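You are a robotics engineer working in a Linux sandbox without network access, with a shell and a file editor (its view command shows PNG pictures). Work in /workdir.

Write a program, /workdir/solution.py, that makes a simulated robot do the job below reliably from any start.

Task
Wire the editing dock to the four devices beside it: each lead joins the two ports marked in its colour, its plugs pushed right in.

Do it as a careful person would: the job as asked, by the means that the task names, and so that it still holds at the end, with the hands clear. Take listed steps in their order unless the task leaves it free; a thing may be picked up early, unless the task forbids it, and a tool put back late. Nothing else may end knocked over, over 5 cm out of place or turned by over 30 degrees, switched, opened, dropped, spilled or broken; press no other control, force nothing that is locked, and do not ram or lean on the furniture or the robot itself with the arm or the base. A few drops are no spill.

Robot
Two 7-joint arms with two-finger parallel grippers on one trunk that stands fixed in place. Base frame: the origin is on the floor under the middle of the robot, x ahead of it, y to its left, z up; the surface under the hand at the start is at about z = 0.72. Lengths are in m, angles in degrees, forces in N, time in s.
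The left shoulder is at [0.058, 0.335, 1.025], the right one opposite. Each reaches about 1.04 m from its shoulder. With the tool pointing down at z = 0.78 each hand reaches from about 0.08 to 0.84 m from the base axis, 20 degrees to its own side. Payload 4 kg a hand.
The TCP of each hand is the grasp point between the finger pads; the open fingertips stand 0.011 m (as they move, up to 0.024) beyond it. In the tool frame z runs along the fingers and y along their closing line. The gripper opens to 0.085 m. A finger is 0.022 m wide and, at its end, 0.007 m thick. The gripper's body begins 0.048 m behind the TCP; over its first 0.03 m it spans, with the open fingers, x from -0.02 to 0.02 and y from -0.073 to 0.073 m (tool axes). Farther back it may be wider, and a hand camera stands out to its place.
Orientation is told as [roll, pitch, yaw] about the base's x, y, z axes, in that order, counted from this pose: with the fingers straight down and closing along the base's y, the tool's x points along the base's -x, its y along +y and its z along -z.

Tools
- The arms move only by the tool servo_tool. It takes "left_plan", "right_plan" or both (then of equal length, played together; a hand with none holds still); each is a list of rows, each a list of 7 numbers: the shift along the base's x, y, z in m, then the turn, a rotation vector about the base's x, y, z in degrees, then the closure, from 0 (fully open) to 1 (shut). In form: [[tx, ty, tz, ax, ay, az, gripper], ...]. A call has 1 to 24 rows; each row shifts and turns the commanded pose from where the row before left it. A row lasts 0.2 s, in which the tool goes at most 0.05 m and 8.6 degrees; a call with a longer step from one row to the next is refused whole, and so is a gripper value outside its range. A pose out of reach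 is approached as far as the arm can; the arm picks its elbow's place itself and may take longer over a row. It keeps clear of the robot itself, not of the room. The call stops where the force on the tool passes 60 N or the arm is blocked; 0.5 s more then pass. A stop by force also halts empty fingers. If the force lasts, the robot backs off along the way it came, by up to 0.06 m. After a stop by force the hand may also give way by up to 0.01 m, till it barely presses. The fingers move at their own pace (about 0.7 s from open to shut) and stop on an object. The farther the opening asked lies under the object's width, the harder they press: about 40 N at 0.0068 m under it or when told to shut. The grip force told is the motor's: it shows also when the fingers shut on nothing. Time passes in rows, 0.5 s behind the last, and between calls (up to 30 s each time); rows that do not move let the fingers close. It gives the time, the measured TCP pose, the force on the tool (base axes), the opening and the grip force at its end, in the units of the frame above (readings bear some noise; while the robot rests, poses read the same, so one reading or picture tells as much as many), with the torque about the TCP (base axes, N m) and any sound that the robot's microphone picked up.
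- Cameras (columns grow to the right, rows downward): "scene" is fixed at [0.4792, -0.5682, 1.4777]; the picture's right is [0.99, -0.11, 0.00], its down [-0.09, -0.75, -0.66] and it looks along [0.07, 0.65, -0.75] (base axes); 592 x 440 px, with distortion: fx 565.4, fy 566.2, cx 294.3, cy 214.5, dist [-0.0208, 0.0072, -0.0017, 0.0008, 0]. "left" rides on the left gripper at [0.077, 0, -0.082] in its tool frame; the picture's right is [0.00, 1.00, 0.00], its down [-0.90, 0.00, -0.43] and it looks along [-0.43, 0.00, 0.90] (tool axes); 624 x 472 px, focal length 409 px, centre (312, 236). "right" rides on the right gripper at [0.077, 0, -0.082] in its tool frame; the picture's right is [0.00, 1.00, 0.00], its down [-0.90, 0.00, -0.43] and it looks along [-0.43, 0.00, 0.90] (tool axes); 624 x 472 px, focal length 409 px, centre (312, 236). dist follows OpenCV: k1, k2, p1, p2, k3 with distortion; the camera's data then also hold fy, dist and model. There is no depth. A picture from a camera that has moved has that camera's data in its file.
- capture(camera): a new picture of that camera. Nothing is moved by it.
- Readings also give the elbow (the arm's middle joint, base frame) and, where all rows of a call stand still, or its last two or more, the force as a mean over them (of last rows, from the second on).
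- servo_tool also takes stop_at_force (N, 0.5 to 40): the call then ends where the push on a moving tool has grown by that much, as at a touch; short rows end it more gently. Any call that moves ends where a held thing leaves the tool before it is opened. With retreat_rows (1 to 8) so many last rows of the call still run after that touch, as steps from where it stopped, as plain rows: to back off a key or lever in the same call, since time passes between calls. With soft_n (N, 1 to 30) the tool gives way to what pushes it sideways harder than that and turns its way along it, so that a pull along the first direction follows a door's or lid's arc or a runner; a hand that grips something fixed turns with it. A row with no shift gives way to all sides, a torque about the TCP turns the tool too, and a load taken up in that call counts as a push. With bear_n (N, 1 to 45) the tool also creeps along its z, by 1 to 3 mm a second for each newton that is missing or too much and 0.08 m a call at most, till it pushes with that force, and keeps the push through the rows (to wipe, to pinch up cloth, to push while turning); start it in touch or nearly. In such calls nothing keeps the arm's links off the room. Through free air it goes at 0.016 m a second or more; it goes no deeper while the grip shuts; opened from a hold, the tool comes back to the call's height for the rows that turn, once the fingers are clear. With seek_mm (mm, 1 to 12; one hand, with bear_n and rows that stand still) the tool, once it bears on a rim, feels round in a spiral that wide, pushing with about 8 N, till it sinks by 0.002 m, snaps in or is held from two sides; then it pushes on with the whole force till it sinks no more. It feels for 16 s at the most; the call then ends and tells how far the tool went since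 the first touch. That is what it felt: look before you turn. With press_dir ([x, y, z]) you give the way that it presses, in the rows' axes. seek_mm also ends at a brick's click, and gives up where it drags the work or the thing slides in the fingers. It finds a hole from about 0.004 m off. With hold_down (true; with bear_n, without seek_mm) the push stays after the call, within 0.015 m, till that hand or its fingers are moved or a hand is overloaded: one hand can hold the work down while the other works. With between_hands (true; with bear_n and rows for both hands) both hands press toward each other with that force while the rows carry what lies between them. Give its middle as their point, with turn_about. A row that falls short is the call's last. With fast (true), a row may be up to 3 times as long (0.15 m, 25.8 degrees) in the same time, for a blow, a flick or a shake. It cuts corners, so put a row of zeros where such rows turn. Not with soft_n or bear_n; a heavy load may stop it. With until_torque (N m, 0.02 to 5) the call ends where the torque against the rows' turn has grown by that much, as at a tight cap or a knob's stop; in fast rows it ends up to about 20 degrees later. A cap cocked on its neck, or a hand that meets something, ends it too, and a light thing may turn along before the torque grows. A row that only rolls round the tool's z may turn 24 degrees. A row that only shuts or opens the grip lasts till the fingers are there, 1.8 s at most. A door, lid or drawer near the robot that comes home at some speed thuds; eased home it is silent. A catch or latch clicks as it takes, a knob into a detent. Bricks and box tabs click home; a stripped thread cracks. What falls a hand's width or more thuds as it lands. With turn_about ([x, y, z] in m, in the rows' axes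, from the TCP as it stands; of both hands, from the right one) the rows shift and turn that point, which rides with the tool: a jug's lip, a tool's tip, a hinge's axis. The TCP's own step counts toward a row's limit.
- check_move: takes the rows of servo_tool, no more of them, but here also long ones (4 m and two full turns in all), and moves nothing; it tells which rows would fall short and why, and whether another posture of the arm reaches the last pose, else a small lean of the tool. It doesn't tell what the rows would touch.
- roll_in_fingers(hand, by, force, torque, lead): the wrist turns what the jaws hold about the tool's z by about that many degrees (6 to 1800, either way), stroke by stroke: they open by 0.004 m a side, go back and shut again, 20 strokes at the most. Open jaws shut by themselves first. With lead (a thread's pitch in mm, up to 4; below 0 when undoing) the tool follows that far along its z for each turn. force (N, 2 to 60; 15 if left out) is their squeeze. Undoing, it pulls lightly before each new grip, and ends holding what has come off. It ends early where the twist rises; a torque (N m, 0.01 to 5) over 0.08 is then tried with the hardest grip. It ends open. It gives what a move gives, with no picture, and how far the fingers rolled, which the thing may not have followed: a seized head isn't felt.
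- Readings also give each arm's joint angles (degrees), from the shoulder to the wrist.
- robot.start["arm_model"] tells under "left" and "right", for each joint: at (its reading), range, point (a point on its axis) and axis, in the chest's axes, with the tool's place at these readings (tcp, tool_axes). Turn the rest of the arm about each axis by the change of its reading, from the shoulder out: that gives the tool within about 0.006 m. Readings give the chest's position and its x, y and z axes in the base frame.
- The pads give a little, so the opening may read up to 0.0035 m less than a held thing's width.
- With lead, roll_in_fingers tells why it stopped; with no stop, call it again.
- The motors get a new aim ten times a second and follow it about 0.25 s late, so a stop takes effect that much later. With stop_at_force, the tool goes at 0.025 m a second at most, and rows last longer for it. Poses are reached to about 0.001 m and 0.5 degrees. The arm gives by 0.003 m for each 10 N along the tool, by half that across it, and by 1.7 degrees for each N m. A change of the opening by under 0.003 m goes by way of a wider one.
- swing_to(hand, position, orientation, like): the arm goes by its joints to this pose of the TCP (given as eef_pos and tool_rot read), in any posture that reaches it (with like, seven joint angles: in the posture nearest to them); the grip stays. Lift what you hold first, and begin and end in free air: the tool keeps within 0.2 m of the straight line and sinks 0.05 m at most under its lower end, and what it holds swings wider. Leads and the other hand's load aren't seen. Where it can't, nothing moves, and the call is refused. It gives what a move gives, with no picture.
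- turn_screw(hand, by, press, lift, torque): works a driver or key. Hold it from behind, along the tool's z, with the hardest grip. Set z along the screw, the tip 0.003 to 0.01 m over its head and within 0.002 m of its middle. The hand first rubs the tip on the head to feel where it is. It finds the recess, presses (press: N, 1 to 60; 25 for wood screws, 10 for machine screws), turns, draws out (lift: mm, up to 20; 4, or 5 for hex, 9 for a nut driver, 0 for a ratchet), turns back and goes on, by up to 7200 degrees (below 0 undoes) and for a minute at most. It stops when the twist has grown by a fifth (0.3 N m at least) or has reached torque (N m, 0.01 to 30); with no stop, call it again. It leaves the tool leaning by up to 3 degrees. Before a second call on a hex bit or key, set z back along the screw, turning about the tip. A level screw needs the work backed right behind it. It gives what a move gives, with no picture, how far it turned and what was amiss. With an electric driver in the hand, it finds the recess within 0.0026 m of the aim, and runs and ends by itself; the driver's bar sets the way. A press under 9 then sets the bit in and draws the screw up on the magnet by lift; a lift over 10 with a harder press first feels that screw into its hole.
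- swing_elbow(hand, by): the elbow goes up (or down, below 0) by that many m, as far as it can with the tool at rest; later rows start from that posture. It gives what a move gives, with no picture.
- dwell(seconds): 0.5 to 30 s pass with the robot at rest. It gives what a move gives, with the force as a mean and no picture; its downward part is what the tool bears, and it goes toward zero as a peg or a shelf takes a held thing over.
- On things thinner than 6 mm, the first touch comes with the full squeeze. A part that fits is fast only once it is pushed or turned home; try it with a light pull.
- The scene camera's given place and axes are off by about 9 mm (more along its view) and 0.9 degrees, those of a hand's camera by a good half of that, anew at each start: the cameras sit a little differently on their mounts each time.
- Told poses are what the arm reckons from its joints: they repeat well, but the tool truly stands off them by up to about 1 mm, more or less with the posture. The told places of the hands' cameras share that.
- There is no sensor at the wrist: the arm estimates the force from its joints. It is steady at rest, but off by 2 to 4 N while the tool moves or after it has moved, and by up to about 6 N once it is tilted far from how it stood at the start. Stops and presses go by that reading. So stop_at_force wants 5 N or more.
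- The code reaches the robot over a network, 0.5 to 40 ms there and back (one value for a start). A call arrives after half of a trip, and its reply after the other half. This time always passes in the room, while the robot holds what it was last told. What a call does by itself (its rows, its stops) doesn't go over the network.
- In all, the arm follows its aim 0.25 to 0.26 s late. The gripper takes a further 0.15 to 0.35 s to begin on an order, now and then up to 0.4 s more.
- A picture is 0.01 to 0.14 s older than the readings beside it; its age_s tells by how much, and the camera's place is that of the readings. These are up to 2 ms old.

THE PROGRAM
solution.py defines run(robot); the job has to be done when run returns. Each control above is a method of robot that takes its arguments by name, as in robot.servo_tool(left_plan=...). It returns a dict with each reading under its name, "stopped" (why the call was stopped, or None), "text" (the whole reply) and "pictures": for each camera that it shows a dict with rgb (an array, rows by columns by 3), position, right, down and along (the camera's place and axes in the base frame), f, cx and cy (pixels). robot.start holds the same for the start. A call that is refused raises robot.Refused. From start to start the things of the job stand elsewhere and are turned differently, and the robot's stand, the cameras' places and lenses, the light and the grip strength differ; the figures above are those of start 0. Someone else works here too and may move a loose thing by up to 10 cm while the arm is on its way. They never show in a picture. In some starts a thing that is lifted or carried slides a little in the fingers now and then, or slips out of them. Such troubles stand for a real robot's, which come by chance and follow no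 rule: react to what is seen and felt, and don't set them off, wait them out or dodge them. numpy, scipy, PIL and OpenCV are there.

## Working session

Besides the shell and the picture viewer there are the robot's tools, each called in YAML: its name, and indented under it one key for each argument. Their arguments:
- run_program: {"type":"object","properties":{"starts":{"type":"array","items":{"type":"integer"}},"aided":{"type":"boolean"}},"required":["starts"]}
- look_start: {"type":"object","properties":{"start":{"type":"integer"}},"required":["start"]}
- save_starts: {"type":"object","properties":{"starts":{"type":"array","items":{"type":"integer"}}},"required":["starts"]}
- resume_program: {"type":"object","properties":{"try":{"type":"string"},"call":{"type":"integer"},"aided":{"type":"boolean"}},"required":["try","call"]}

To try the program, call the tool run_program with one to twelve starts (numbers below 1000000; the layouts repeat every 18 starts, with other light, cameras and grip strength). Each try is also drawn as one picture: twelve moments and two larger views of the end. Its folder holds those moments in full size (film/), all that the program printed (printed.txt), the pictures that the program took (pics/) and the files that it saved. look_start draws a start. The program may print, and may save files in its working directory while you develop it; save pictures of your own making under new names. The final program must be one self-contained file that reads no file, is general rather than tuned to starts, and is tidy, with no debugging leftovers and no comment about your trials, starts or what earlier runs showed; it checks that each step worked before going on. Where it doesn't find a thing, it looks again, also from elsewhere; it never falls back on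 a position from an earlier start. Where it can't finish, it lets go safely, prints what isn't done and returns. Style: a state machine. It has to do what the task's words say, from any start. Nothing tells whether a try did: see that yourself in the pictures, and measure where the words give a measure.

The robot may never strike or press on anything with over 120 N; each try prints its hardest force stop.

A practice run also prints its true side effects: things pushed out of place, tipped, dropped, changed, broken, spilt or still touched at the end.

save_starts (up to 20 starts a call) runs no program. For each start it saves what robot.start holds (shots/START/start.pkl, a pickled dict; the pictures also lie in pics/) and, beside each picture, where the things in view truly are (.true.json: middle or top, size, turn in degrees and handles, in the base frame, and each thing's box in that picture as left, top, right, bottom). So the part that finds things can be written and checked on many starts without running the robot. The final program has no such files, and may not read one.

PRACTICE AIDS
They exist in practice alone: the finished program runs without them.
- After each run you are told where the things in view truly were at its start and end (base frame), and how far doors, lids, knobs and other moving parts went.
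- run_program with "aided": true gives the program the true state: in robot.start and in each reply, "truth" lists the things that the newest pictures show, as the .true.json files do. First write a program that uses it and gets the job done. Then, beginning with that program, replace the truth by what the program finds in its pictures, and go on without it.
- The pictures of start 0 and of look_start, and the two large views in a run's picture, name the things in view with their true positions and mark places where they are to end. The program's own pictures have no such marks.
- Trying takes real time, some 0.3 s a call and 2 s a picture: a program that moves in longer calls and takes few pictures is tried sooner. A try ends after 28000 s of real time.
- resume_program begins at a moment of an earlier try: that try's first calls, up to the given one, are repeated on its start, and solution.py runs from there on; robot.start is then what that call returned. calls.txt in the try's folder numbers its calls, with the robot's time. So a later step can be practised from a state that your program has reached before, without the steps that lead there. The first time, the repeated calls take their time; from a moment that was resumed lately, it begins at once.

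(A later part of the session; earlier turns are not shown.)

```bash
cd /workdir && sed -n 880,1400p solution.py
```

```text
MAX_TRIES = 8
SEATED = -0.0015
# Distance (m), then heading, pitch and roll (degrees) of the hand.
CALIBRATION_VIEWS = ((0.34, 0, 20, 0), (0.25, 35, 20, 0), (0.27, 0, 3, 0), (0.25, -35, 20, 0),
                     (0.24, 0, 35, 0), (0.23, 0, 22, 15), (0.23, 0, 22, -15))
# Changes to the aim for one try after another: height (m), pitch and roll (degrees).
AIM_CHANGES = ((0, 0, 0), (0.003, 3, 0), (-0.003, 0, 3))


class Wiring:
    """The state machine. Each state is a method that returns the next one."""

    def __init__(self, robot):
        self.robot = robot
        self.arms = [Arm(robot, "right"), Arm(robot, "left")]
        self.arm = None
        self.board = None
        self.done, self.entered = set(), set()
        self.tries = dict.fromkeys(STEPS, 0)
        self.searches = self.inspections = self.aims = 0
        self.port = self.overview = self.plug = self.grasp = self.held = None

    def run(self):
        state = self.get_ready
        while state:
            try:
                state = state()
            except (Interrupted, self.robot.Refused) as trouble:
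                print(f"{state.__name__}: {trouble}")
                state = self.recover if state not in (self.recover, self.finish) else None

    # ------------------------------------------------------------ helpers

    @property
    def connected(self):
        return self.done.intersection(PORTS)

    @property
    def boxes(self):
        return obstacles(self.connected)

    def withdraw(self):
        self.arm.rise(BOARD_HEIGHT + TRAVEL_HEIGHT)
        self.arm.park()

    def use(self, arm):
        """Make this arm the working one, with the other out of its way."""
        if self.arm not in (arm, None):
            self.withdraw()
        self.arm = arm
        self.board[2, 3] = arm.board_height or BOARD_HEIGHT

    def reachable(self, pose):
        return any(arm.board_height and arm.reaches(self.board @ pose) for arm in self.arms)

    def in_reach(self, pose):
        return self.arm.reaches(self.board @ pose)

    def choose_arm(self, *poses):
        """Use the arm that reaches these poses (board frame) best, but keep the present one if it does so easily."""
        def effort(arm):
            return max(arm.stretch(self.board @ pose) + (arm.sign * (self.board @ pose)[1, 3] < -ACROSS) for pose in poses)

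        if effort(self.arm) > EASY:
            self.use(min((arm for arm in self.arms if arm.board_height), key=effort))

    def travel(self, pose, opening=WIDE_OPEN):
        """Take the empty hand over the devices to a pose (board frame), coming down along the fingers."""
        self.arm.rise(BOARD_HEIGHT + TRAVEL_HEIGHT)
        self.arm.elbow_out()
        self.arm.closure = 1 - opening / WIDE_OPEN
        above = pose @ frame((0, 0, max(TRAVEL_HEIGHT - pose[2, 3], 0) / pose[2, 2]))
        self.arm.move(*(self.arm.nearest_reachable(self.board @ place) for place in (above, pose)))

    def track_board(self, view):
        """Bring the board's pose up to date from a view. Returns whether the view showed enough of it."""
        board, _, rings = fit_board([view], self.board, 0.006)
        moved = np.linalg.norm(board[:2, 3] - self.board[:2, 3]) > 0.003
        if len(rings) < (2 if moved else 1):
            rough = spot_board(view, self.board[2, 3])
            board, _, rings = fit_board([view], self.board if rough is None else rough, 0.02)
            if len(rings) < 3:
                return False
        self.board = board
        return True

    def close_in(self):
        """Carry out the planned grasp."""
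        landing, beside, final = (self.board @ pose for pose in self.grasp)
        self.arm.settle(landing @ frame((0, 0, 0.04)), step=0.02)
        self.arm.feel(landing)
        self.arm.move(beside, final, step=0.005, turn=2.5)
        self.arm.grip(0)

    def holds_plug(self):
        return abs(self.arm.opening - self.port.kind.width) < 0.0022

    def hand_for(self, plug):
        """The hand's pose in the base frame that puts the held plug at this pose (board frame)."""
        return self.board @ plug @ inv(self.held)

    def held_plug(self):
        """The held plug's pose in the board frame."""
        return inv(self.board) @ self.arm.pose @ self.held

    def view_ports(self, *ports):
        pose = aim_camera((-0.01, np.mean([port.y for port in ports]), PORT_HEIGHT), 0.25, 0, 12, 0)
        self.choose_arm(pose)
        self.travel(pose)
        view = self.arm.look()
        self.track_board(view)
        return view

    def along_cable(self):
        """Grasp spots 10 mm apart on the cable behind the free plug."""
        sleeve = level(self.plug) @ frame((-self.port.kind.length - RELIEF, 0, CABLE / 2), 180)
        plan = Plan(self.overview, self.board, CABLE / 2, sleeve[:2, 3], 0.16, self.boxes)
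        spots = [level(inv(self.board) @ place) @ frame((0, 0, -0.002), 180)
                 for place in trace_cable(plan, self.port.colour, self.board @ sleeve)[3::2]]
        return [spot for spot in spots if off_board(spot) < 0]

    def free_plug(self, view, y, floor):
        """The pose (board frame) of the likeliest plug for the port that lies on this level near y, or None."""
        port, found = self.port, []
        kinds = {other.kind for other in PORTS if other.colour == port.colour and other not in self.done}
        plan = Plan(view, self.board, floor + port.kind.height / 2, (-0.14, y), 0.24, self.boxes)
        for rough in spot_plugs(plan, port.colour, port.kind)[:4]:
            outside = off_board(inv(self.board) @ rough @ frame((-port.kind.length / 2, 0, 0)))
            if outside < 0 if floor == TABLE else outside > 0.003:
                continue
            fits = {kind: fit_lying_plug(view, rough, port.colour, kind) for kind in kinds}
            plug, seen = fits[port.kind]
            if seen >= max(0.55, *(other for _, other in fits.values())) and cable_behind(plan, plug, port) > 0.15:
                plug = inv(self.board) @ plug
                found.append((seen - 2 * abs(plug[1, 3] - port.look_at), plug))
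        return max(found, key=lambda entry: entry[0])[1] if found else None

    def face_port(self):
        """Hold the plug a little before and above its port, and look at both."""
        before = self.hand_for(frame((-0.085, self.port.y, 0.048)))
        self.arm.move(self.arm.nearest_reachable(before, 15), step=0.02, turn=6)
        self.arm.elbow_out()
        return self.arm.look()

    def plug_in_port(self, view, port):
        """The pose (board frame) of the plug that this view shows in a port or hanging from its mouth, or None."""
        fits = [fit_plug([view], self.board @ port_frame(port) @ frame((-gap, 0, 0)), port.colour, port.kind,
                         (0.003, 0.0005, 0.0003, 1, 1.5, 1.5)) for gap in (0.001, port.kind.tip)]
        plug, seen = fits[fits[1][1] > fits[0][1] + 0.1]
        if seen < 0.45:
            return None
        plug = inv(self.board) @ plug
        hanging = port_frame(port) @ frame((0.001 - port.kind.tip, 0, -0.003), 0, 18)
        return hanging if plug[0, 3] < 0.001 - port.kind.tip else plug

    def seated(self, view, port):
        plug = self.plug_in_port(view, port)
        return plug is not None and plug[0, 3] > SEATED

    # ------------------------------------------------------------ states: getting to know the place

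    def get_ready(self):
        for arm in self.arms:
            arm.get_ready()
            arm.park()
        return self.find_board

    def find_board(self):
        """Look round with both hands until the port marks are in view."""
        self.searches += 1
        if self.arm:
            self.withdraw()
        if self.searches > 6:
            print("The dock was not found.")
            return self.finish
        for (reach, pitch), heading, arm in product(((0.36, 18), (0.26, 8)), (-15, 25, -40, 60), self.arms[::-1]):
            arm.closure = 0.0
            arm.move(frame(arm.shoulder, heading * arm.sign) @ frame((reach, 0, 0), 15 * arm.sign, pitch))
            board = spot_board(arm.look(), BOARD_HEIGHT)
            arm.park()
            if board is not None:
                self.board = board
                return self.calibrate
        return self.find_board

    def calibrate(self):
        """Measure the board from several sides, and with it the errors of each arm and its camera."""
        for arm in self.arms:
            poses = [aim_camera((0, 0.06 * arm.sign, PORT_HEIGHT), *view) for view in CALIBRATION_VIEWS]
            first = self.board @ poses[0]
            if arm.board_height or arm.stretch(first) > FARTHEST + 0.02 or arm.sign * first[1, 3] < 0.08 - ACROSS:
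                continue
            self.use(arm)
            self.travel(poses[0])
            views, reached = [], []
            for pose in poses:
                arm.elbow_out()
                arm.move(arm.nearest_reachable(self.board @ pose))
                views.append(arm.look())
                reached.append(arm.pose)
                if len(views) == 1 and (rough := spot_board(views[0], BOARD_HEIGHT)) is not None:
                    self.board = rough
            board, _, rings = fit_board(views, self.board, 0.018, calibrate=True, height_slack=0.02)
            if len(rings) < (28 if self.searches == 1 else 15):
                return self.find_board
            arm.match_camera(views, reached)
            # The views tell the height least well, so a small difference from the expected one is mostly put aside.
            board[2, 3] -= 0.7 * np.clip(board[2, 3] - BOARD_HEIGHT - arm.bias[2], -0.003, 0.003)
            self.board, arm.errors, _ = fit_board(views, board, 0.004, calibrate=True)
            arm.board_height = self.board[2, 3]
        ready = [arm for arm in self.arms if arm.board_height]
        if not ready:
            return self.find_board
        self.use(self.arm if self.arm in ready else ready[0])
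        return self.next_port

    # ------------------------------------------------------------ states: one plug

    def next_port(self):
        self.done.update(step for step in (BLUE_ASIDE, RED_ASIDE) if self.tries[step] > 3)
        waiting = [port for port in STEPS if port not in self.done and self.tries[port] < MAX_TRIES]
        if not waiting:
            return self.inspect
        self.port = min(waiting, key=lambda port: self.tries[port] // 5)
        self.tries[self.port] += 1
        if self.arm.contorted():
            self.withdraw()
            self.arm.get_ready()
        return self.check_port if self.port in self.entered else self.find_plug

    def check_port(self):
        """A plug that is only partly in its port is taken from there, to be put in afresh."""
        self.overview = self.view_ports(self.port)
        self.plug = self.plug_in_port(self.overview, self.port)
        if self.plug is None:
            return self.find_plug
        if self.plug[0, 3] < SEATED:
            return self.approach
        self.done.add(self.port)
        return self.next_port

    def find_plug(self):
        """Look the board over, and then the table round it, for a free plug that fits the port."""
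        port = self.port
        places = sorted((port.look_at, -0.22, 0, 0.22), key=lambda y: abs(y - port.look_at))
        near = [(-0.11, y) for y in places if not 0 < abs(y - port.look_at) < 0.1]
        far = [(-0.19, y) for y in sorted((-0.33, -0.11, 0.11, 0.33), key=lambda y: abs(y - port.look_at))]
        for x, y in near + far:
            pose = frame((x, y, 0.20), 0, 2 if (x, y) in near else 5)
            self.choose_arm(pose)
            self.travel(pose)
            self.overview = self.arm.look()
            if not self.track_board(self.overview) and (x, y) in near:
                return self.find_board
            for floor in (0, TABLE):
                self.plug = self.free_plug(self.overview, y, floor)
                if self.plug is not None:
                    return self.approach
        print(f"No free plug was seen for the {port.name}.")
        return self.next_port

    def approach(self):
        """Hover over the plug, measure it from two places, and choose how the fingers come down."""
        port = self.port
        if port not in PORTS and self.plug[1, 3] > port.y - 0.02:
            self.done.add(port)
            return self.next_port
        opening = port.kind.width + FINGER_ROOM
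        spot = grasp_spot(self.plug, port.kind)
        spot[2, 3] = max(spot[2, 3], 0)
        grasp = plan_grasp(spot, opening, self.reachable, self.boxes)
        if grasp is None:
            return self.tug
        self.choose_arm(grasp.final, port_frame(port) @ frame((-PAD_SETBACK, 0, 0), 0, TILT) if port in PORTS else grasp.final)
        arm, hover, points = self.arm, grasp.beside @ frame((0, 0, 0.06)), gripper_points(opening)
        beside = max((hover @ frame((0, side, 0.015)) for side in (-0.05, 0.05)),
                     key=lambda pose: min(clearance(pose, points, self.boxes), 0.02) + self.in_reach(pose))
        self.travel(beside, opening)
        arm.elbow_out()
        views = [arm.look()]
        arm.move(arm.nearest_reachable(self.board @ hover), step=0.025)
        views.append(arm.look())
        plug, seen = fit_plug(views, self.board @ self.plug, port.colour, port.kind, (0.004, 0.003, 0.002, 4, 5, 4))
        height = min((inv(self.board) @ plug)[2, 3], port.kind.height / 2)
        plan = Plan(views[0], self.board, height, self.plug[:2, 3], 0.08, self.boxes)
        if seen < 0.45 or cable_behind(plan, plug, port) < -0.2:
            return self.tug if self.tries[port] % 3 == 0 else self.next_port
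        self.plug = inv(self.board) @ plug
        spot = grasp_spot(self.plug, port.kind)
        cables = spot_cables([self.overview, *views], self.board, apply(spot, (-0.017, 0, 0)), port.colour, self.boxes)
        landings, dip = landing_places(spot, port, self.connected), np.clip(-angles(self.plug)[1] - 2, 0, 14)
        self.grasp = plan_grasp(spot, opening, self.in_reach, self.boxes, landings, cables, dip)
        if self.grasp:
            return self.take
        return self.drag if spot[2, 3] < -0.003 and off_board(spot) < 0.025 else self.tug

    def take(self):
        arm = self.arm
        landing, beside, final = (self.board @ pose for pose in self.grasp)
        slide = (landing - beside)[:3, 3]
        if slide.any():
            arm.move(frame(slide) @ arm.pose, step=0.025)
        self.close_in()
        if not self.holds_plug():
            print(f"The fingers missed the plug for the {self.port.name}.")
            return self.let_go
        held = inv(arm.pose) @ frame((final - beside)[:3, 3] * [1, 1, 0]) @ self.board @ self.plug
        self.held = frame(held[:3, 3] * [1, 0, 1], 0, angles(held)[1], angles(held)[2] / 2)
        self.aims = 0
        if slide.any():
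            arm.move(frame(slide + (0, 0, 0.003)) @ arm.pose, step=0.01)
        return self.carry if self.port in PORTS else self.put_aside

    def put_aside(self):
        """Draw the lead along the board's front, past the handle, and lay its plug on the table."""
        x, y = self.held_plug()[:2, 3]
        lane = -0.155 if self.port is BLUE_ASIDE else -0.118
        self.lay(frame((lane, self.port.y, TABLE), 90), 0.03, frame((min(x, -0.125), max(y, 0.29), 0.025), 90))
        if self.holds_plug():
            self.done.add(self.port)
        return self.let_go

    def carry(self):
        arm = self.arm
        if np.linalg.norm((self.held_plug() - port_frame(self.port))[:3, 3]) < 0.018:
            arm.move(frame(-0.03 * self.board[:3, 0]) @ arm.pose, step=0.005)
            return self.aim
        lift = 0.035 - min(self.held_plug()[2, 3], 0)
        arm.move(arm.nearest_reachable(frame((0, 0, lift)) @ arm.pose, 10), step=0.015)
        way = way_to_port(self.held_plug(), self.port, self.connected)
        arm.move(*(arm.nearest_reachable(self.hand_for(pose), 20) for pose in way), step=0.022, turn=6)
        return self.aim

    def aim(self):
        """Hold the plug in front of its port, and measure the board and then the plug in the fingers."""
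        arm, port = self.arm, self.port
        view = self.face_port()
        found = self.track_board(view) or ring_in_place(view, self.board, port)
        if not found and self.holds_plug():
            arm.move(arm.nearest_reachable(self.board @ frame((-0.09, 0.7 * port.y, 0.15), 0, 12)), step=0.025)
            found = self.track_board(arm.look())
            view = self.face_port()
        if not self.holds_plug():
            return self.let_go
        swung = None if port.colour == "white" else swung_plug(view, arm.pose, self.held, port.colour, port.kind)
        if swung is not None:
            print(f"The plug for the {port.name} has swung in the fingers.")
            self.held = swung
            return self.set_down
        plug, seen = fit_held_plug(view, arm.pose @ self.held, port.colour, port.kind)
        held = inv(arm.pose) @ plug
        if seen < 0.3 or np.linalg.norm((held - self.held)[:3, 3]) > 0.006:
            print(f"The plug for the {port.name} has slid in the fingers.")
            return self.set_down
        if not found or clearance(port_frame(port) @ inv(held), gripper_points(port.kind.width), obstacles()) < 0.0015:
            return self.set_down
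        self.held = held
        return self.insert

    def insert(self):
        """Feel the plug into the port and push till it snaps home."""
        arm, port = self.arm, self.port
        height, pitch, roll = AIM_CHANGES[self.aims]
        self.aims += 1

        def poised(gap):
            # Pushing tips the hand forward, so the plug starts with its nose a little up.
            return self.hand_for(frame((-gap, port.y, PORT_HEIGHT + height), 0, 3 + pitch, roll) @ frame((-port.kind.tip, 0, 0)))

        arm.move(poised(0.02), step=0.02)
        arm.settle(poised(0.005))
        arm.heard = ""
        self.entered.add(port)
        arm.play(np.zeros((3, 6)), bear_n=15, seek_mm=5, press_dir=self.board[:3, 0].tolist())
        plug = self.held_plug()
        # A hand that has not tipped stopped at the snap, before the full push.
        pushed_home = "snap" in arm.heard and angles(plug)[1] < 1
        if self.holds_plug() and plug[0, 3] > 0.003 - port.kind.tip and not pushed_home:
            self.rock_home()
        if not self.holds_plug():
            return self.let_go
        if "snap" in arm.heard:
            return self.release
        arm.move(frame(-0.025 * self.board[:3, 0]) @ arm.pose, step=0.005)
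        return self.aim if self.aims < len(AIM_CHANGES) else self.set_down

    def rock_home(self):
        """Push a plug that has entered its port harder, levelling it and rocking it a little."""
        arm = self.arm
        inward, left = self.board[:3, 0], self.board[:3, 1]
        pivot = (arm.pose @ self.held)[:3, 3] - apply(arm.pose, (0, 0, FINGERTIP))
        dip = np.clip(angles(self.held_plug())[1] - 1, -3, 3)
        turns = [dip / 2 * left] * 2 + [1.5 * sign * inward for sign in (1, 1, -1, -1, -1, -1, 1, 1)] + [0 * left] * 3
        arm.play([np.r_[0, 0, 0, turn] for turn in turns], bear_n=18, press_dir=inward.tolist(), turn_about=pivot.tolist())

    def release(self):
        """Let the plug go and see that it sits right in."""
        arm, port = self.arm, self.port
        arm.grip(port.kind.width + FINGER_ROOM)
        self.held = None
        arm.move(arm.pose @ frame((0, 0, 0.025)), step=0.01)
        if self.seated(self.view_ports(port), port):
            print(f"Connected: {port.name}.")
            self.done.add(port)
        else:
            print(f"The plug is not right in the {port.name}.")
        return self.next_port

    # ------------------------------------------------------------ states: trouble and the end

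    def drag(self):
        """Draw a plug that lies against the board's edge a little away from it, with the fingertips on its top."""
        kind = self.port.kind
        middle = self.plug @ frame((-kind.length / 2, 0, kind.height / 2))
        before_board = FRONT - middle[0, 3] > abs(middle[1, 3]) - SIDE
        outward = np.array((-1, 0, 0) if before_board else (0, np.sign(middle[1, 3]), 0))
        on_top = straddle(level(middle) @ frame((0, 0, middle[2, 3])), 0, 0, 8, 0)
        press = frame(max(0.011 - off_board(middle), 0) * outward) @ on_top
        self.travel(press @ frame((0, 0, 0.03)), 0)
        self.arm.settle(self.board @ press)
        press[2, 3] -= 0.0035
        away = frame(max(kind.width / 2 + 0.022 - off_board(middle), 0.008) * outward) @ press
        self.arm.move(self.board @ press, self.board @ away, step=0.002)
        self.arm.rise(BOARD_HEIGHT + TRAVEL_HEIGHT)
        return self.next_port

    def tug(self):
        """Draw a plug that the fingers cannot get at into the open, by its cable."""
        port, opening = self.port, CABLE + 0.012
        for spot in self.along_cable():
            cables = spot_cables([self.overview], self.board, spot[:2, 3], port.colour, self.boxes)
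            self.grasp = plan_grasp(spot, opening, self.reachable, self.boxes)
            if self.grasp and len(under_fingers(cables, self.grasp.landing, opening)) < 20:
                break
        else:
            return self.sweep
        self.choose_arm(self.grasp.final)
        self.travel(self.grasp.landing @ frame((0, 0, 0.06)), opening)
        self.close_in()
        if self.arm.opening > 0.001:
            pull = np.array([-0.075, np.clip(port.y, self.plug[1, 3] - 0.05, self.plug[1, 3] + 0.05)]) - self.plug[:2, 3]
            pull[0] = max(pull[0], min(-0.14 - spot[0, 3], 0))
            pull *= 0.08 / max(np.linalg.norm(pull), 0.08)
            self.arm.move(frame((0, 0, 0.007)) @ self.arm.pose)
            self.arm.feel(frame(self.board[:3, :3] @ (*pull, 0)) @ self.arm.pose)
        return self.let_go

    def sweep(self):
        """Push a plug's cable sideways with open fingers, from under a connected lead, which springs back."""
        opening = 0.035
        for spot in self.along_cable()[5:]:
            start = straddle(spot, opening, 0, TILT, 0)
            end = start @ frame((0, np.copysign(0.06, spot[1, 1] * (self.port.y - spot[1, 3])), 0))
            if all(self.reachable(pose) and clearance(pose, gripper_points(opening), self.boxes) > 0.003 for pose in (start, end)):
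                self.choose_arm(start, end)
                self.travel(start @ frame((0, 0, 0.04)), opening)
                self.arm.feel(self.board @ start)
                self.arm.feel(frame((self.board @ (end - start))[:3, 3]) @ self.arm.pose)
                return self.let_go
        print(f"The plug for the {self.port.name} lies where the hand has no room.")
        return self.next_port

    def lay(self, spot, lift, *way):
        """Bring the held plug down on a spot (board frame) from this height, by way of these poses."""
        over, on = (self.hand_for(spot @ frame((0, 0, self.port.kind.height / 2 + height))) for height in (lift, 0.003))
        here = self.arm.pose
        here[2, 3] = max(here[2, 3], over[2, 3])
        poses = (here, *map(self.hand_for, way), over, on)
        self.arm.move(*(self.arm.nearest_reachable(pose, 15) for pose in poses), step=0.015, turn=6)

    def set_down(self):
        """Lay the held plug on the board to take it afresh."""
        plug = self.held_plug()
        spot = frame((np.clip(plug[0, 3], -0.12, -0.05), np.clip(plug[1, 3], -0.27, 0.27), 0), angles(plug)[0])
        while spot[0, 3] > -0.14 and clearance(spot @ inv(self.held), gripper_points(0.035), obstacles()) < 0.01:
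            spot[0, 3] -= 0.01
        self.lay(spot, 0.03)
        return self.let_go

    def let_go(self):
        self.held = None
        self.arm.grip(min(self.arm.opening + 0.012, WIDE_OPEN))
        self.arm.rise(BOARD_HEIGHT + TRAVEL_HEIGHT)
        return self.next_port

    def recover(self):
        """After a move that was stopped: put down what is held, once, and start that plug afresh."""
        if self.port is None:
            return self.find_board
        if self.held is not None and self.holds_plug() and self.aims < 10:
            self.aims = 10
            return self.set_down
        return self.let_go

    def inspect(self):
        """Look at every connected plug once more; one that has come loose is connected again."""
        self.inspections += 1
        for group in (PORTS[:2], PORTS[2:6], PORTS[6:]):
            view = self.view_ports(*group)
            for port in self.done.intersection(group):
                if not self.seated(view, port):
                    print(f"The plug has come loose from the {port.name}.")
                    self.done.remove(port)
        retry = any(port not in self.done and self.tries[port] < MAX_TRIES for port in PORTS)
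        return self.next_port if retry and self.inspections < 4 else self.finish

    def finish(self):
        if self.arm:
            self.withdraw()
        missing = [port.name for port in PORTS if port not in self.done]
        print("Not done: no plug in the " + ", ".join(missing) + "." if missing else "All four leads are connected.")
        return None


def run(robot):
    Wiring(robot).run()
```

run_program:
  starts: [9012,9013,9014,9015,9016,9017,9018,9019,9020,9021,9022,9023]
  aided: false

```text
start 9012: the program ran to its end; ended at 477 s after 336 calls; force stops 0; side effects: none; picture: runs/059_start9012/film.png
truly, at the start (base frame, m): red lead middle [0.656, -0.077, 0.733]; red plug middle [0.663, -0.297, 0.736], turned -178.0 degrees; red plug middle [0.649, 0.141, 0.735], turned 2.0 degrees; blue lead middle [0.584, -0.079, 0.733]; blue plug middle [0.591, -0.299, 0.736], turned -178.0 degrees; blue plug middle [0.577, 0.139, 0.735], turned 2.0 degrees; white lead middle [0.694, -0.137, 0.734]; white plug middle [0.687, 0.082, 0.736], turned 2.0 degrees; white plug middle [0.701, -0.355, 0.736], turned -178.0 degrees; yellow lead middle [0.622, -0.139, 0.734]; yellow plug middle [0.615, 0.084, 0.737], turned 2.0 degrees; yellow plug middle [0.629, -0.361, 0.737], turned -178.0 degrees; dock board middle [0.699, -0.106, 0.788], turned -88.0 degrees
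truly, at the end (base frame, m): red lead middle [0.611, 0.066, 0.745]; red plug middle [0.721, -0.035, 0.763], turned -88.0 degrees; red plug middle [0.715, 0.169, 0.762], turned -88.0 degrees; blue lead middle [0.608, -0.008, 0.746]; blue plug middle [0.723, -0.082, 0.762], turned -88.0 degrees; blue plug middle [0.718, 0.063, 0.762], turned -89.0 degrees; white lead middle [0.613, -0.201, 0.745]; white plug middle [0.723, -0.129, 0.763], turned -88.0 degrees; white plug middle [0.728, -0.278, 0.763], turned -88.0 degrees; yellow lead middle [0.624, -0.283, 0.747]; yellow plug middle [0.729, -0.176, 0.763], turned -88.0 degrees; yellow plug middle [0.735, -0.388, 0.763], turned -88.0 degrees
Connected: picture server.
Connected: dock (yellow).
Connected: preview screen.
Connected: dock (white).
Connected: dock (red).
Connected: dock (blue).
Connected: card reader.
Connected: backup unit.
All four leads are connected.

start 9013: the program ran to its end; ended at 487 s after 336 calls; force stops 0; side effects: none; picture: runs/059_start9013/film.png
truly, at the start (base frame, m): red lead middle [0.639, 0.089, 0.733]; red plug middle [0.627, -0.131, 0.736], turned 177.0 degrees; red plug middle [0.652, 0.307, 0.735], turned -3.0 degrees; blue lead middle [0.568, 0.093, 0.733]; blue plug middle [0.555, -0.127, 0.736], turned 177.0 degrees; blue plug middle [0.58, 0.311, 0.735], turned -3.0 degrees; white lead middle [0.672, 0.026, 0.734]; white plug middle [0.684, 0.244, 0.736], turned -3.0 degrees; white plug middle [0.66, -0.192, 0.736], turned 177.0 degrees; yellow lead middle [0.6, 0.03, 0.734]; yellow plug middle [0.612, 0.252, 0.737], turned -3.0 degrees; yellow plug middle [0.588, -0.192, 0.737], turned 177.0 degrees; dock board middle [0.68, 0.056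, 0.788], turned -93.0 degrees
truly, at the end (base frame, m): red lead middle [0.608, 0.236, 0.746]; red plug middle [0.709, 0.125, 0.763], turned -93.0 degrees; red plug middle [0.72, 0.329, 0.763], turned -93.0 degrees; blue lead middle [0.598, 0.161, 0.747]; blue plug middle [0.706, 0.078, 0.763], turned -93.0 degrees; blue plug middle [0.714, 0.222, 0.763], turned -93.0 degrees; white lead middle [0.586, -0.031, 0.745]; white plug middle [0.702, 0.031, 0.763], turned -94.0 degrees; white plug middle [0.694, -0.117, 0.763], turned -93.0 degrees; yellow lead middle [0.59, -0.113, 0.747]; yellow plug middle [0.704, -0.016, 0.763], turned -93.0 degrees; yellow plug middle [0.692, -0.228, 0.763], turned -93.0 degrees
Connected: picture server.
Connected: dock (yellow).
Connected: preview screen.
Connected: dock (white).
Connected: dock (red).
Connected: dock (blue).
Connected: card reader.
Connected: backup unit.
All four leads are connected.

start 9014: the program ran to its end; ended at 473 s after 336 calls; force stops 0; side effects: none; picture: runs/059_start9014/film.png
truly, at the start (base frame, m): red lead middle [0.636, -0.036, 0.733]; red plug middle [0.63, -0.257, 0.736], turned 178.0 degrees; red plug middle [0.643, 0.182, 0.735], turned -2.0 degrees; blue lead middle [0.564, -0.034, 0.733]; blue plug middle [0.558, -0.255, 0.736], turned 178.0 degrees; blue plug middle [0.571, 0.184, 0.735], turned -2.0 degrees; white lead middle [0.671, -0.098, 0.734]; white plug middle [0.677, 0.12, 0.736], turned -2.0 degrees; white plug middle [0.664, -0.317, 0.736], turned 178.0 degrees; yellow lead middle [0.599, -0.096, 0.734]; yellow plug middle [0.605, 0.126, 0.737], turned -2.0 degrees; yellow plug middle [0.592, -0.319, 0.737], turned 178.0 degrees
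truly, at the end (base frame, m): red lead middle [0.6, 0.109, 0.746]; red plug middle [0.704, 0.001, 0.762], turned -92.0 degrees; red plug middle [0.71, 0.206, 0.763], turned -92.0 degrees; blue lead middle [0.592, 0.035, 0.746]; blue plug middle [0.703, -0.046, 0.762], turned -92.0 degrees; blue plug middle [0.707, 0.099, 0.762], turned -92.0 degrees; white lead middle [0.586, -0.159, 0.745]; white plug middle [0.7, -0.093, 0.763], turned -92.0 degrees; white plug middle [0.695, -0.242, 0.762], turned -90.0 degrees; yellow lead middle [0.592, -0.24, 0.747]; yellow plug middle [0.703, -0.14, 0.763], turned -92.0 degrees; yellow plug middle [0.697, -0.352, 0.763], turned -92.0 degrees
Connected: picture server.
Connected: dock (yellow).
Connected: preview screen.
Connected: dock (white).
Connected: dock (red).
Connected: dock (blue).
Connected: card reader.
Connected: backup unit.
All four leads are connected.

start 9015: the program ran to its end; ended at 484 s after 341 calls; force stops 0; side effects: none; picture: runs/059_start9015/film.png
truly, at the start (base frame, m): red lead middle [0.648, 0.086, 0.733]; red plug middle [0.629, -0.134, 0.736], turned 175.0 degrees; red plug middle [0.668, 0.303, 0.735], turned -5.0 degrees; blue lead middle [0.577, 0.092, 0.733]; blue plug middle [0.557, -0.127, 0.736], turned 175.0 degrees; blue plug middle [0.596, 0.31, 0.735], turned -5.0 degrees; white lead middle [0.679, 0.022, 0.734]; white plug middle [0.698, 0.239, 0.736], turned -5.0 degrees; white plug middle [0.659, -0.196, 0.736], turned 175.0 degrees; yellow lead middle [0.607, 0.028, 0.734]; yellow plug middle [0.627, 0.25, 0.737], turned -5.0 degrees; yellow plug middle [0.587, -0.193, 0.737], turned 175.0 degrees; dock board middle [0.687, 0.051,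 0.788], turned -95.0 degrees
truly, at the end (base frame, m): red lead middle [0.621, 0.233, 0.745]; red plug middle [0.718, 0.119, 0.763], turned -95.0 degrees; red plug middle [0.736, 0.323, 0.762], turned -95.0 degrees; blue lead middle [0.609, 0.159, 0.746]; blue plug middle [0.714, 0.072, 0.763], turned -95.0 degrees; blue plug middle [0.727, 0.216, 0.762], turned -95.0 degrees; white lead middle [0.591, -0.032, 0.745]; white plug middle [0.709, 0.025, 0.763], turned -95.0 degrees; white plug middle [0.695, -0.122, 0.763], turned -95.0 degrees; yellow lead middle [0.592, -0.116, 0.747]; yellow plug middle [0.709, -0.022, 0.763], turned -95.0 degrees; yellow plug middle [0.689, -0.234, 0.763], turned -94.0 degrees
Connected: picture server.
Connected: dock (yellow).
Connected: preview screen.
Connected: dock (white).
Connected: dock (red).
Connected: dock (blue).
Connected: card reader.
Connected: backup unit.
All four leads are connected.

start 9016: the program ran to its end; ended at 498 s after 338 calls; force stops 0; side effects: none; picture: runs/059_start9016/film.png
truly, at the start (base frame, m): red lead middle [0.628, -0.063, 0.733]; red plug middle [0.625, -0.284, 0.736], turned 179.0 degrees; red plug middle [0.631, 0.155, 0.735], turned -1.0 degrees; blue lead middle [0.556, -0.062, 0.733]; blue plug middle [0.553, -0.283, 0.736], turned 179.0 degrees; blue plug middle [0.559, 0.156, 0.735], turned -1.0 degrees; white lead middle [0.663, -0.125, 0.734]; white plug middle [0.666, 0.094, 0.736], turned -1.0 degrees; white plug middle [0.66, -0.343, 0.736], turned 179.0 degrees; yellow lead middle [0.591, -0.124, 0.734]; yellow plug middle [0.594, 0.099, 0.737], turned -1.0 degrees; yellow plug middle [0.588, -0.346, 0.737], turned 179.0 degrees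; dock board middle [0.669, -0.095, 0.788], turned -91.0 degrees
truly, at the end (base frame, m): red lead middle [0.589, 0.082, 0.745]; red plug middle [0.694, -0.024, 0.762], turned -92.0 degrees; red plug middle [0.697, 0.18, 0.763], turned -91.0 degrees; blue lead middle [0.583, 0.007, 0.746]; blue plug middle [0.694, -0.072, 0.763], turned -91.0 degrees; blue plug middle [0.696, 0.073, 0.763], turned -91.0 degrees; white lead middle [0.579, -0.186, 0.745]; white plug middle [0.692, -0.118, 0.763], turned -91.0 degrees; white plug middle [0.69, -0.267, 0.762], turned -90.0 degrees; yellow lead middle [0.586, -0.268, 0.747]; yellow plug middle [0.696, -0.166, 0.763], turned -91.0 degrees; yellow plug middle [0.693, -0.378, 0.763], turned -91.0 degrees
Connected: picture server.
Connected: dock (yellow).
Connected: preview screen.
Connected: dock (white).
Connected: dock (red).
Connected: dock (blue).
Connected: card reader.
Connected: backup unit.
All four leads are connected.

start 9017: the program ran to its end; ended at 469 s after 334 calls; force stops 0; side effects: none; picture: runs/059_start9017/film.png
truly, at the start (base frame, m): red lead middle [0.636, -0.044, 0.733]; red plug middle [0.625, -0.264, 0.736], turned 177.0 degrees; red plug middle [0.647, 0.174, 0.735], turned -3.0 degrees; blue lead middle [0.564, -0.041, 0.733]; blue plug middle [0.553, -0.261, 0.736], turned 177.0 degrees; blue plug middle [0.575, 0.177, 0.735], turned -3.0 degrees; white lead middle [0.669, -0.107, 0.734]; white plug middle [0.68, 0.111, 0.736], turned -3.0 degrees; white plug middle [0.658, -0.325, 0.736], turned 177.0 degrees; yellow lead middle [0.597, -0.103, 0.734]; yellow plug middle [0.608, 0.119, 0.737], turned -3.0 degrees; yellow plug middle [0.586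, -0.325, 0.737], turned 177.0 degrees; dock board middle [0.677, -0.077, 0.788], turned -93.0 degrees
truly, at the end (base frame, m): red lead middle [0.604, 0.102, 0.746]; red plug middle [0.705, -0.008, 0.763], turned -93.0 degrees; red plug middle [0.715, 0.196, 0.763], turned -93.0 degrees; blue lead middle [0.594, 0.028, 0.746]; blue plug middle [0.702, -0.055, 0.763], turned -93.0 degrees; blue plug middle [0.709, 0.089, 0.762], turned -93.0 degrees; white lead middle [0.583, -0.164, 0.746]; white plug middle [0.699, -0.102, 0.763], turned -93.0 degrees; white plug middle [0.691, -0.25, 0.763], turned -93.0 degrees; yellow lead middle [0.587, -0.247, 0.747]; yellow plug middle [0.701, -0.149, 0.763], turned -93.0 degrees; yellow plug middle [0.69, -0.361, 0.763], turned -93.0 degrees
Connected: picture server.
Connected: dock (yellow).
Connected: preview screen.
Connected: dock (white).
Connected: dock (red).
Connected: dock (blue).
Connected: card reader.
Connected: backup unit.
All four leads are connected.

start 9018: the program ran to its end; ended at 466 s after 324 calls; force stops 0; side effects: none; picture: runs/059_start9018/film.png
truly, at the start (base frame, m): red lead middle [0.64, 0.059, 0.733]; red plug middle [0.652, -0.162, 0.736], turned -177.0 degrees; red plug middle [0.628, 0.277, 0.735], turned 3.0 degrees; blue lead middle [0.568, 0.055, 0.733]; blue plug middle [0.58, -0.165, 0.736], turned -177.0 degrees; blue plug middle [0.556, 0.273, 0.735], turned 3.0 degrees; white lead middle [0.679, 0.0, 0.734]; white plug middle [0.667, 0.218, 0.736], turned 3.0 degrees; white plug middle [0.691, -0.219, 0.736], turned -177.0 degrees; yellow lead middle [0.607, -0.004, 0.734]; yellow plug middle [0.595, 0.218, 0.737], turned 3.0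 degrees; yellow plug middle [0.62, -0.226, 0.737], turned -177.0 degrees; dock board middle [0.684, 0.03, 0.788], turned -87.0 degrees
truly, at the end (base frame, m): red lead middle [0.592, 0.201, 0.745]; red plug middle [0.704, 0.102, 0.763], turned -88.0 degrees; red plug middle [0.693, 0.306, 0.762], turned -87.0 degrees; blue lead middle [0.59, 0.125, 0.746]; blue plug middle [0.707, 0.055, 0.762], turned -87.0 degrees; blue plug middle [0.699, 0.199, 0.763], turned -87.0 degrees; white lead middle [0.6, -0.066, 0.745]; white plug middle [0.708, 0.008, 0.762], turned -87.0 degrees; white plug middle [0.716, -0.141, 0.763], turned -86.0 degrees; yellow lead middle [0.613, -0.149, 0.747]; yellow plug middle [0.715, -0.039, 0.763], turned -87.0 degrees; yellow plug middle [0.727, -0.251, 0.763], turned -87.0 degrees
Connected: picture server.
Connected: dock (yellow).
Connected: preview screen.
Connected: dock (white).
Connected: dock (red).
Connected: dock (blue).
Connected: card reader.
Connected: backup unit.
All four leads are connected.

start 9019: the program ran to its end; ended at 420 s after 307 calls; force stops 0; side effects: none; picture: runs/059_start9019/film.png
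truly, at the start (base frame, m): red lead middle [0.409, 0.47, 0.733]; red plug middle [0.567, 0.316, 0.736], turned -134.0 degrees; red plug middle [0.253, 0.622, 0.735], turned 46.0 degrees; blue lead middle [0.359, 0.418, 0.733]; blue plug middle [0.517, 0.265, 0.736], turned -134.0 degrees; blue plug middle [0.202, 0.57, 0.735], turned 46.0 degrees; white lead middle [0.478, 0.453, 0.734]; white plug middle [0.321, 0.605, 0.736], turned 46.0 degrees; white plug middle [0.635, 0.301, 0.736], turned -134.0 degrees; yellow lead middle [0.428, 0.402, 0.734]; yellow plug middle [0.268, 0.557, 0.737], turned 46.0 degrees; yellow plug middle [0.588, 0.247, 0.737], turned -134.0 degrees; dock board middle [0.461, 0.478, 0.788], turned -44.0 degrees
truly, at the end (base frame, m): red lead middle [0.278, 0.541, 0.745]; red plug middle [0.427, 0.545, 0.763], turned -44.0 degrees; red plug middle [0.28, 0.687, 0.762], turned -44.0 degrees; blue lead middle [0.328, 0.485, 0.746]; blue plug middle [0.461, 0.512, 0.762], turned -44.0 degrees; blue plug middle [0.357, 0.613, 0.763], turned -44.0 degrees; white lead middle [0.464, 0.352, 0.746]; white plug middle [0.494, 0.479, 0.763], turned -45.0 degrees; white plug middle [0.601, 0.375, 0.763], turned -44.0 degrees; yellow lead middle [0.53, 0.299, 0.747]; yellow plug middle [0.531, 0.449, 0.763], turned -44.0 degrees; yellow plug middle [0.683, 0.301, 0.763], turned -44.0 degrees; dock board middle [0.461, 0.479, 0.788], turned -44.0 degrees
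Connected: picture server.
Connected: dock (yellow).
Connected: preview screen.
Connected: dock (white).
Connected: dock (red).
Connected: dock (blue).
Connected: card reader.
Connected: backup unit.
All four leads are connected.

start 9020: the program ran to its end; ended at 463 s after 331 calls; force stops 0; side effects: none; picture: runs/059_start9020/film.png
truly, at the start (base frame, m): red lead middle [0.643, -0.02, 0.733]; red plug middle [0.643, -0.241, 0.736], turned -180.0 degrees; red plug middle [0.643, 0.198, 0.735], turned 0.0 degrees; blue lead middle [0.571, -0.02, 0.733]; blue plug middle [0.571, -0.241, 0.736], turned -180.0 degrees; blue plug middle [0.571, 0.198, 0.735], turned 0.0 degrees; white lead middle [0.679, -0.081, 0.734]; white plug middle [0.679, 0.137, 0.736], turned 0.0 degrees; white plug middle [0.679, -0.3, 0.736], turned -180.0 degrees; yellow lead middle [0.607, -0.081, 0.734]; yellow plug middle [0.607, 0.141, 0.737], turned 0.0 degrees; yellow plug middle [0.607, -0.304, 0.737], turned -180.0 degrees; dock board middle [0.685, -0.051, 0.788], turned -90.0 degrees
truly, at the end (base frame, m): red lead middle [0.603, 0.125, 0.745]; red plug middle [0.709, 0.019, 0.762], turned -90.0 degrees; blue lead middle [0.597, 0.049, 0.747]; blue plug middle [0.709, -0.028, 0.763], turned -90.0 degrees; blue plug middle [0.709, 0.117, 0.763], turned -90.0 degrees; white lead middle [0.596, -0.144, 0.745]; white plug middle [0.709, -0.075, 0.763], turned -90.0 degrees; white plug middle [0.709, -0.223, 0.763], turned -90.0 degrees; yellow lead middle [0.605, -0.226, 0.747]; yellow plug middle [0.713, -0.122, 0.763], turned -90.0 degrees; yellow plug middle [0.713, -0.334, 0.763], turned -90.0 degrees
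Connected: picture server.
Connected: dock (yellow).
Connected: preview screen.
Connected: dock (white).
Connected: dock (red).
Connected: dock (blue).
Connected: card reader.
Connected: backup unit.
All four leads are connected.

start 9021: the program ran to its end; ended at 478 s after 333 calls; force stops 0; side effects: none; picture: runs/059_start9021/film.png
truly, at the start (base frame, m): red lead middle [0.634, 0.065, 0.733]; red plug middle [0.644, -0.155, 0.736], turned -177.0 degrees; red plug middle [0.624, 0.283, 0.735], turned 3.0 degrees; blue lead middle [0.562, 0.062, 0.733]; blue plug middle [0.572, -0.158, 0.736], turned -177.0 degrees; blue plug middle [0.552, 0.28, 0.735], turned 3.0 degrees; white lead middle [0.672, 0.006, 0.734]; white plug middle [0.663, 0.224, 0.736], turned 3.0 degrees; white plug middle [0.682, -0.212, 0.736], turned -177.0 degrees; yellow lead middle [0.601, 0.003, 0.734]; yellow plug middle [0.59, 0.225, 0.737], turned 3.0 degrees; yellow plug middle [0.611, -0.219, 0.737], turned -177.0 degrees; dock board middle [0.677, 0.036, 0.788], turned -87.0 degrees
truly, at the end (base frame, m): red lead middle [0.587, 0.208, 0.746]; red plug middle [0.698, 0.108, 0.762], turned -87.0 degrees; red plug middle [0.689, 0.312, 0.763], turned -88.0 degrees; blue lead middle [0.585, 0.133, 0.746]; blue plug middle [0.701, 0.061, 0.763], turned -87.0 degrees; blue plug middle [0.694, 0.205, 0.762], turned -87.0 degrees; white lead middle [0.592, -0.059, 0.745]; white plug middle [0.702, 0.014, 0.763], turned -88.0 degrees; white plug middle [0.708, -0.134, 0.763], turned -87.0 degrees; yellow lead middle [0.604, -0.142, 0.747]; yellow plug middle [0.708, -0.033, 0.763], turned -87.0 degrees; yellow plug middle [0.717, -0.245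, 0.763], turned -87.0 degrees
Connected: picture server.
Connected: dock (yellow).
Connected: preview screen.
Connected: dock (white).
Connected: dock (red).
Connected: dock (blue).
Connected: card reader.
Connected: backup unit.
All four leads are connected.

start 9022: the program ran to its end; ended at 503 s after 337 calls; force stops 0; side effects: none; picture: runs/059_start9022/film.png
truly, at the start (base frame, m): red lead middle [0.646, 0.086, 0.733]; red plug middle [0.636, -0.134, 0.736], turned 177.0 degrees; red plug middle [0.656, 0.304, 0.735], turned -3.0 degrees; blue lead middle [0.574, 0.09, 0.733]; blue plug middle [0.564, -0.131, 0.736], turned 177.0 degrees; blue plug middle [0.584, 0.308, 0.735], turned -3.0 degrees; white lead middle [0.679, 0.024, 0.734]; white plug middle [0.689, 0.242, 0.736], turned -3.0 degrees; white plug middle [0.669, -0.195, 0.736], turned 177.0 degrees; yellow lead middle [0.607, 0.027, 0.734]; yellow plug middle [0.617, 0.249, 0.737], turned -3.0 degrees; yellow plug middle [0.597, -0.195, 0.737], turned 177.0 degrees; dock board middle [0.686, 0.053, 0.788], turned -93.0 degrees
truly, at the end (base frame, m): red lead middle [0.612, 0.233, 0.745]; red plug middle [0.714, 0.123, 0.762], turned -93.0 degrees; red plug middle [0.724, 0.327, 0.763], turned -93.0 degrees; blue lead middle [0.603, 0.157, 0.746]; blue plug middle [0.712, 0.076, 0.762], turned -93.0 degrees; blue plug middle [0.719, 0.22, 0.763], turned -93.0 degrees; white lead middle [0.593, -0.034, 0.745]; white plug middle [0.709, 0.029, 0.763], turned -93.0 degrees; white plug middle [0.702, -0.12, 0.763], turned -92.0 degrees; yellow lead middle [0.598, -0.117, 0.747]; yellow plug middle [0.711, -0.018, 0.763], turned -93.0 degrees;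 yellow plug middle [0.701, -0.231, 0.763], turned -93.0 degrees
Connected: picture server.
Connected: dock (yellow).
Connected: preview screen.
Connected: dock (white).
Connected: dock (red).
Connected: dock (blue).
Connected: card reader.
Connected: backup unit.
All four leads are connected.

start 9023: the program ran to its end; ended at 428 s after 304 calls; force stops 0; side effects: none; picture: runs/059_start9023/film.png
truly, at the start (base frame, m): red lead middle [0.427, 0.453, 0.733]; red plug middle [0.584, 0.298, 0.736], turned -135.0 degrees; red plug middle [0.273, 0.607, 0.735], turned 45.0 degrees; blue lead middle [0.377, 0.402, 0.733]; blue plug middle [0.533, 0.247, 0.736], turned -135.0 degrees; blue plug middle [0.222, 0.556, 0.735], turned 45.0 degrees; white lead middle [0.496, 0.436, 0.734]; white plug middle [0.341, 0.59, 0.736], turned 45.0 degrees; white plug middle [0.651, 0.282, 0.736], turned -135.0 degrees; yellow lead middle [0.445, 0.385, 0.734]; yellow plug middle [0.287, 0.542, 0.737], turned 45.0 degrees; yellow plug middle [0.603, 0.228, 0.737], turned -135.0 degrees; dock board middle [0.479, 0.461, 0.788], turned -45.0 degrees
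truly, at the end (base frame, m): red lead middle [0.297, 0.527, 0.747]; red plug middle [0.446, 0.528, 0.763], turned -45.0 degrees; red plug middle [0.301, 0.672, 0.763], turned -45.0 degrees; blue lead middle [0.346, 0.47, 0.746]; blue plug middle [0.48, 0.495, 0.763], turned -45.0 degrees; blue plug middle [0.377, 0.597, 0.763], turned -45.0 degrees; white lead middle [0.481, 0.334, 0.746]; white plug middle [0.512, 0.462, 0.763], turned -46.0 degrees; white plug middle [0.618, 0.357, 0.763], turned -44.0 degrees; yellow lead middle [0.546, 0.281, 0.747]; yellow plug middle [0.549, 0.431, 0.763], turned -45.0 degrees; yellow plug middle [0.699, 0.281, 0.763], turned -45.0 degrees; dock board middle [0.479, 0.461, 0.788], turned -45.0 degrees
Connected: picture server.
Connected: dock (yellow).
Connected: preview screen.
Connected: dock (white).
Connected: dock (red).
Connected: dock (blue).
Connected: card reader.
Connected: backup unit.
All four leads are connected.
```

View /workdir/runs/059_start9020/film.png

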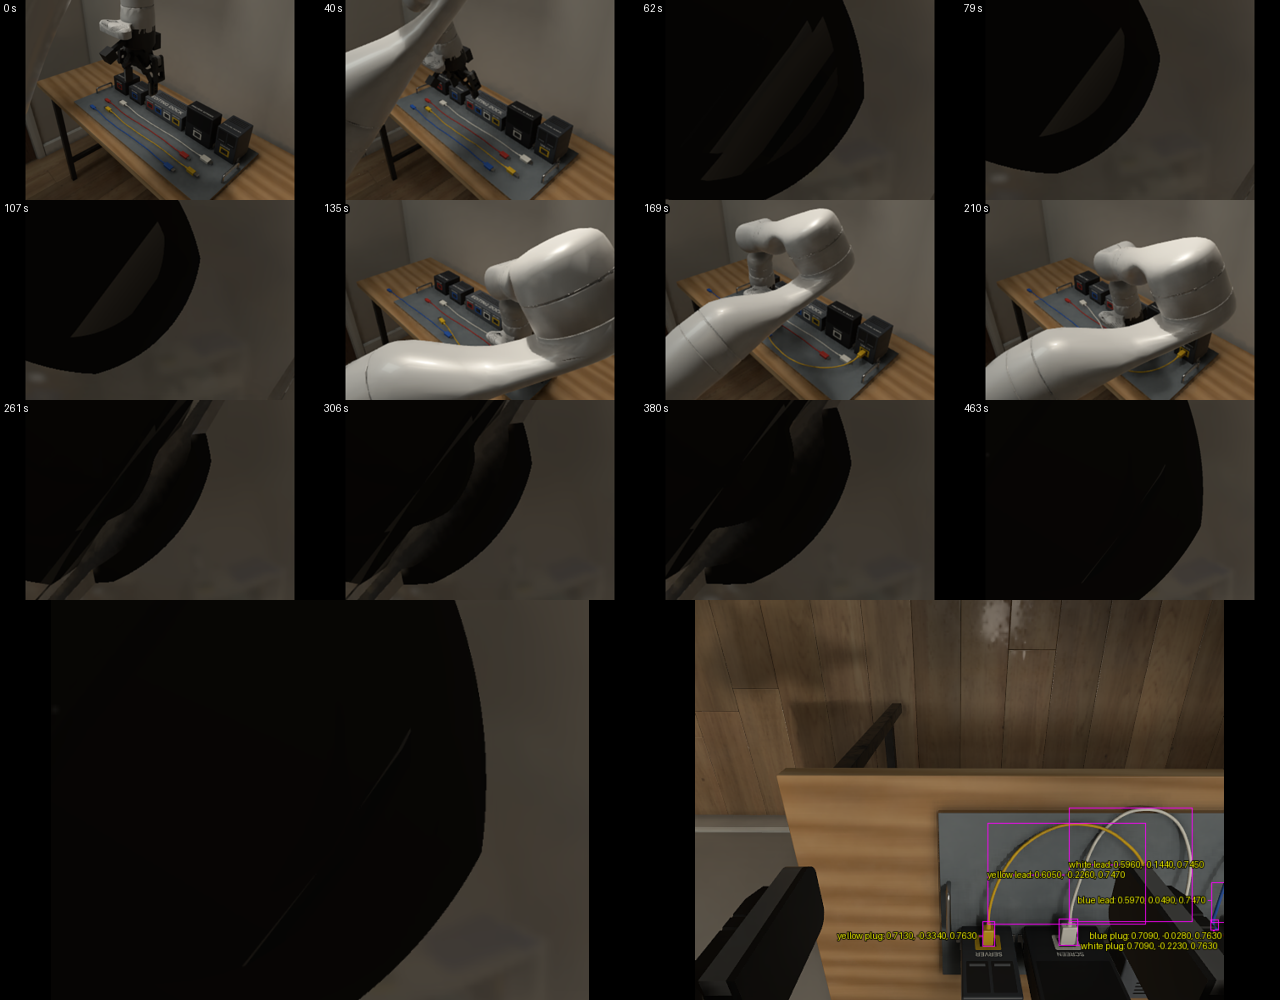

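```bash
cd /workdir && ls runs/059_start9020 runs/059_start9020/film && ls runs/059_start9020/pics | tail -12 && cat dev/pics.py && tail -15 runs/059_start9020/calls.txt | cut -c1-220 && cat runs/059_start9020/printed.txt
```

```text
runs/059_start9020:
calls.txt
film
film.png
pics
printed.txt
solution.py

runs/059_start9020/film:
00_0s.png
01_40s.png
02_62s.png
03_79s.png
04_107s.png
05_135s.png
06_169s.png
07_210s.png
08_261s.png
09_306s.png
10_380s.png
11_463s.png
336_left.json
336_left.png
348_left.json
348_left.png
357_left.json
357_left.png
362_left.json
362_left.png
366_left.json
366_left.png
371_right.json
371_right.png
import sys,cv2,numpy as np,glob
d=sys.argv[1]; ims=[]
for n in sys.argv[2:]:
    f=glob.glob('%s/pics/%03d_*.png'%(d,int(n)))[0]
    im=cv2.resize(cv2.imread(f),(468,354),interpolation=cv2.INTER_AREA); im=np.clip((im/255.)**0.75*255,0,255).astype('uint8'); cv2.putText(im,f.split('/')[-1],(10,30),0,0.7,(0,255,255),2); ims.append(im)
while len(ims)%3: ims.append(ims[0]*0)
cv2.imwrite('view/a.png',np.vstack([np.hstack(ims[i:i+3]) for i in range(0,len(ims),3)]))
317 446.0 s capture
318 446.9 s servo_tool
319 448.0 s servo_tool
320 449.0 s dwell
321 449.0 s capture
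322 450.0 s servo_tool
323 451.9 s servo_tool
324 452.9 s dwell
325 452.9 s capture
326 454.3 s servo_tool
327 458.0 s servo_tool
328 460.1 s servo_tool
329 461.1 s dwell
330 461.1 s capture
331 463.3 s servo_tool
Connected: picture server.
Connected: dock (yellow).
Connected: preview screen.
Connected: dock (white).
Connected: dock (red).
Connected: dock (blue).
Connected: card reader.
Connected: backup unit.
All four leads are connected.
```

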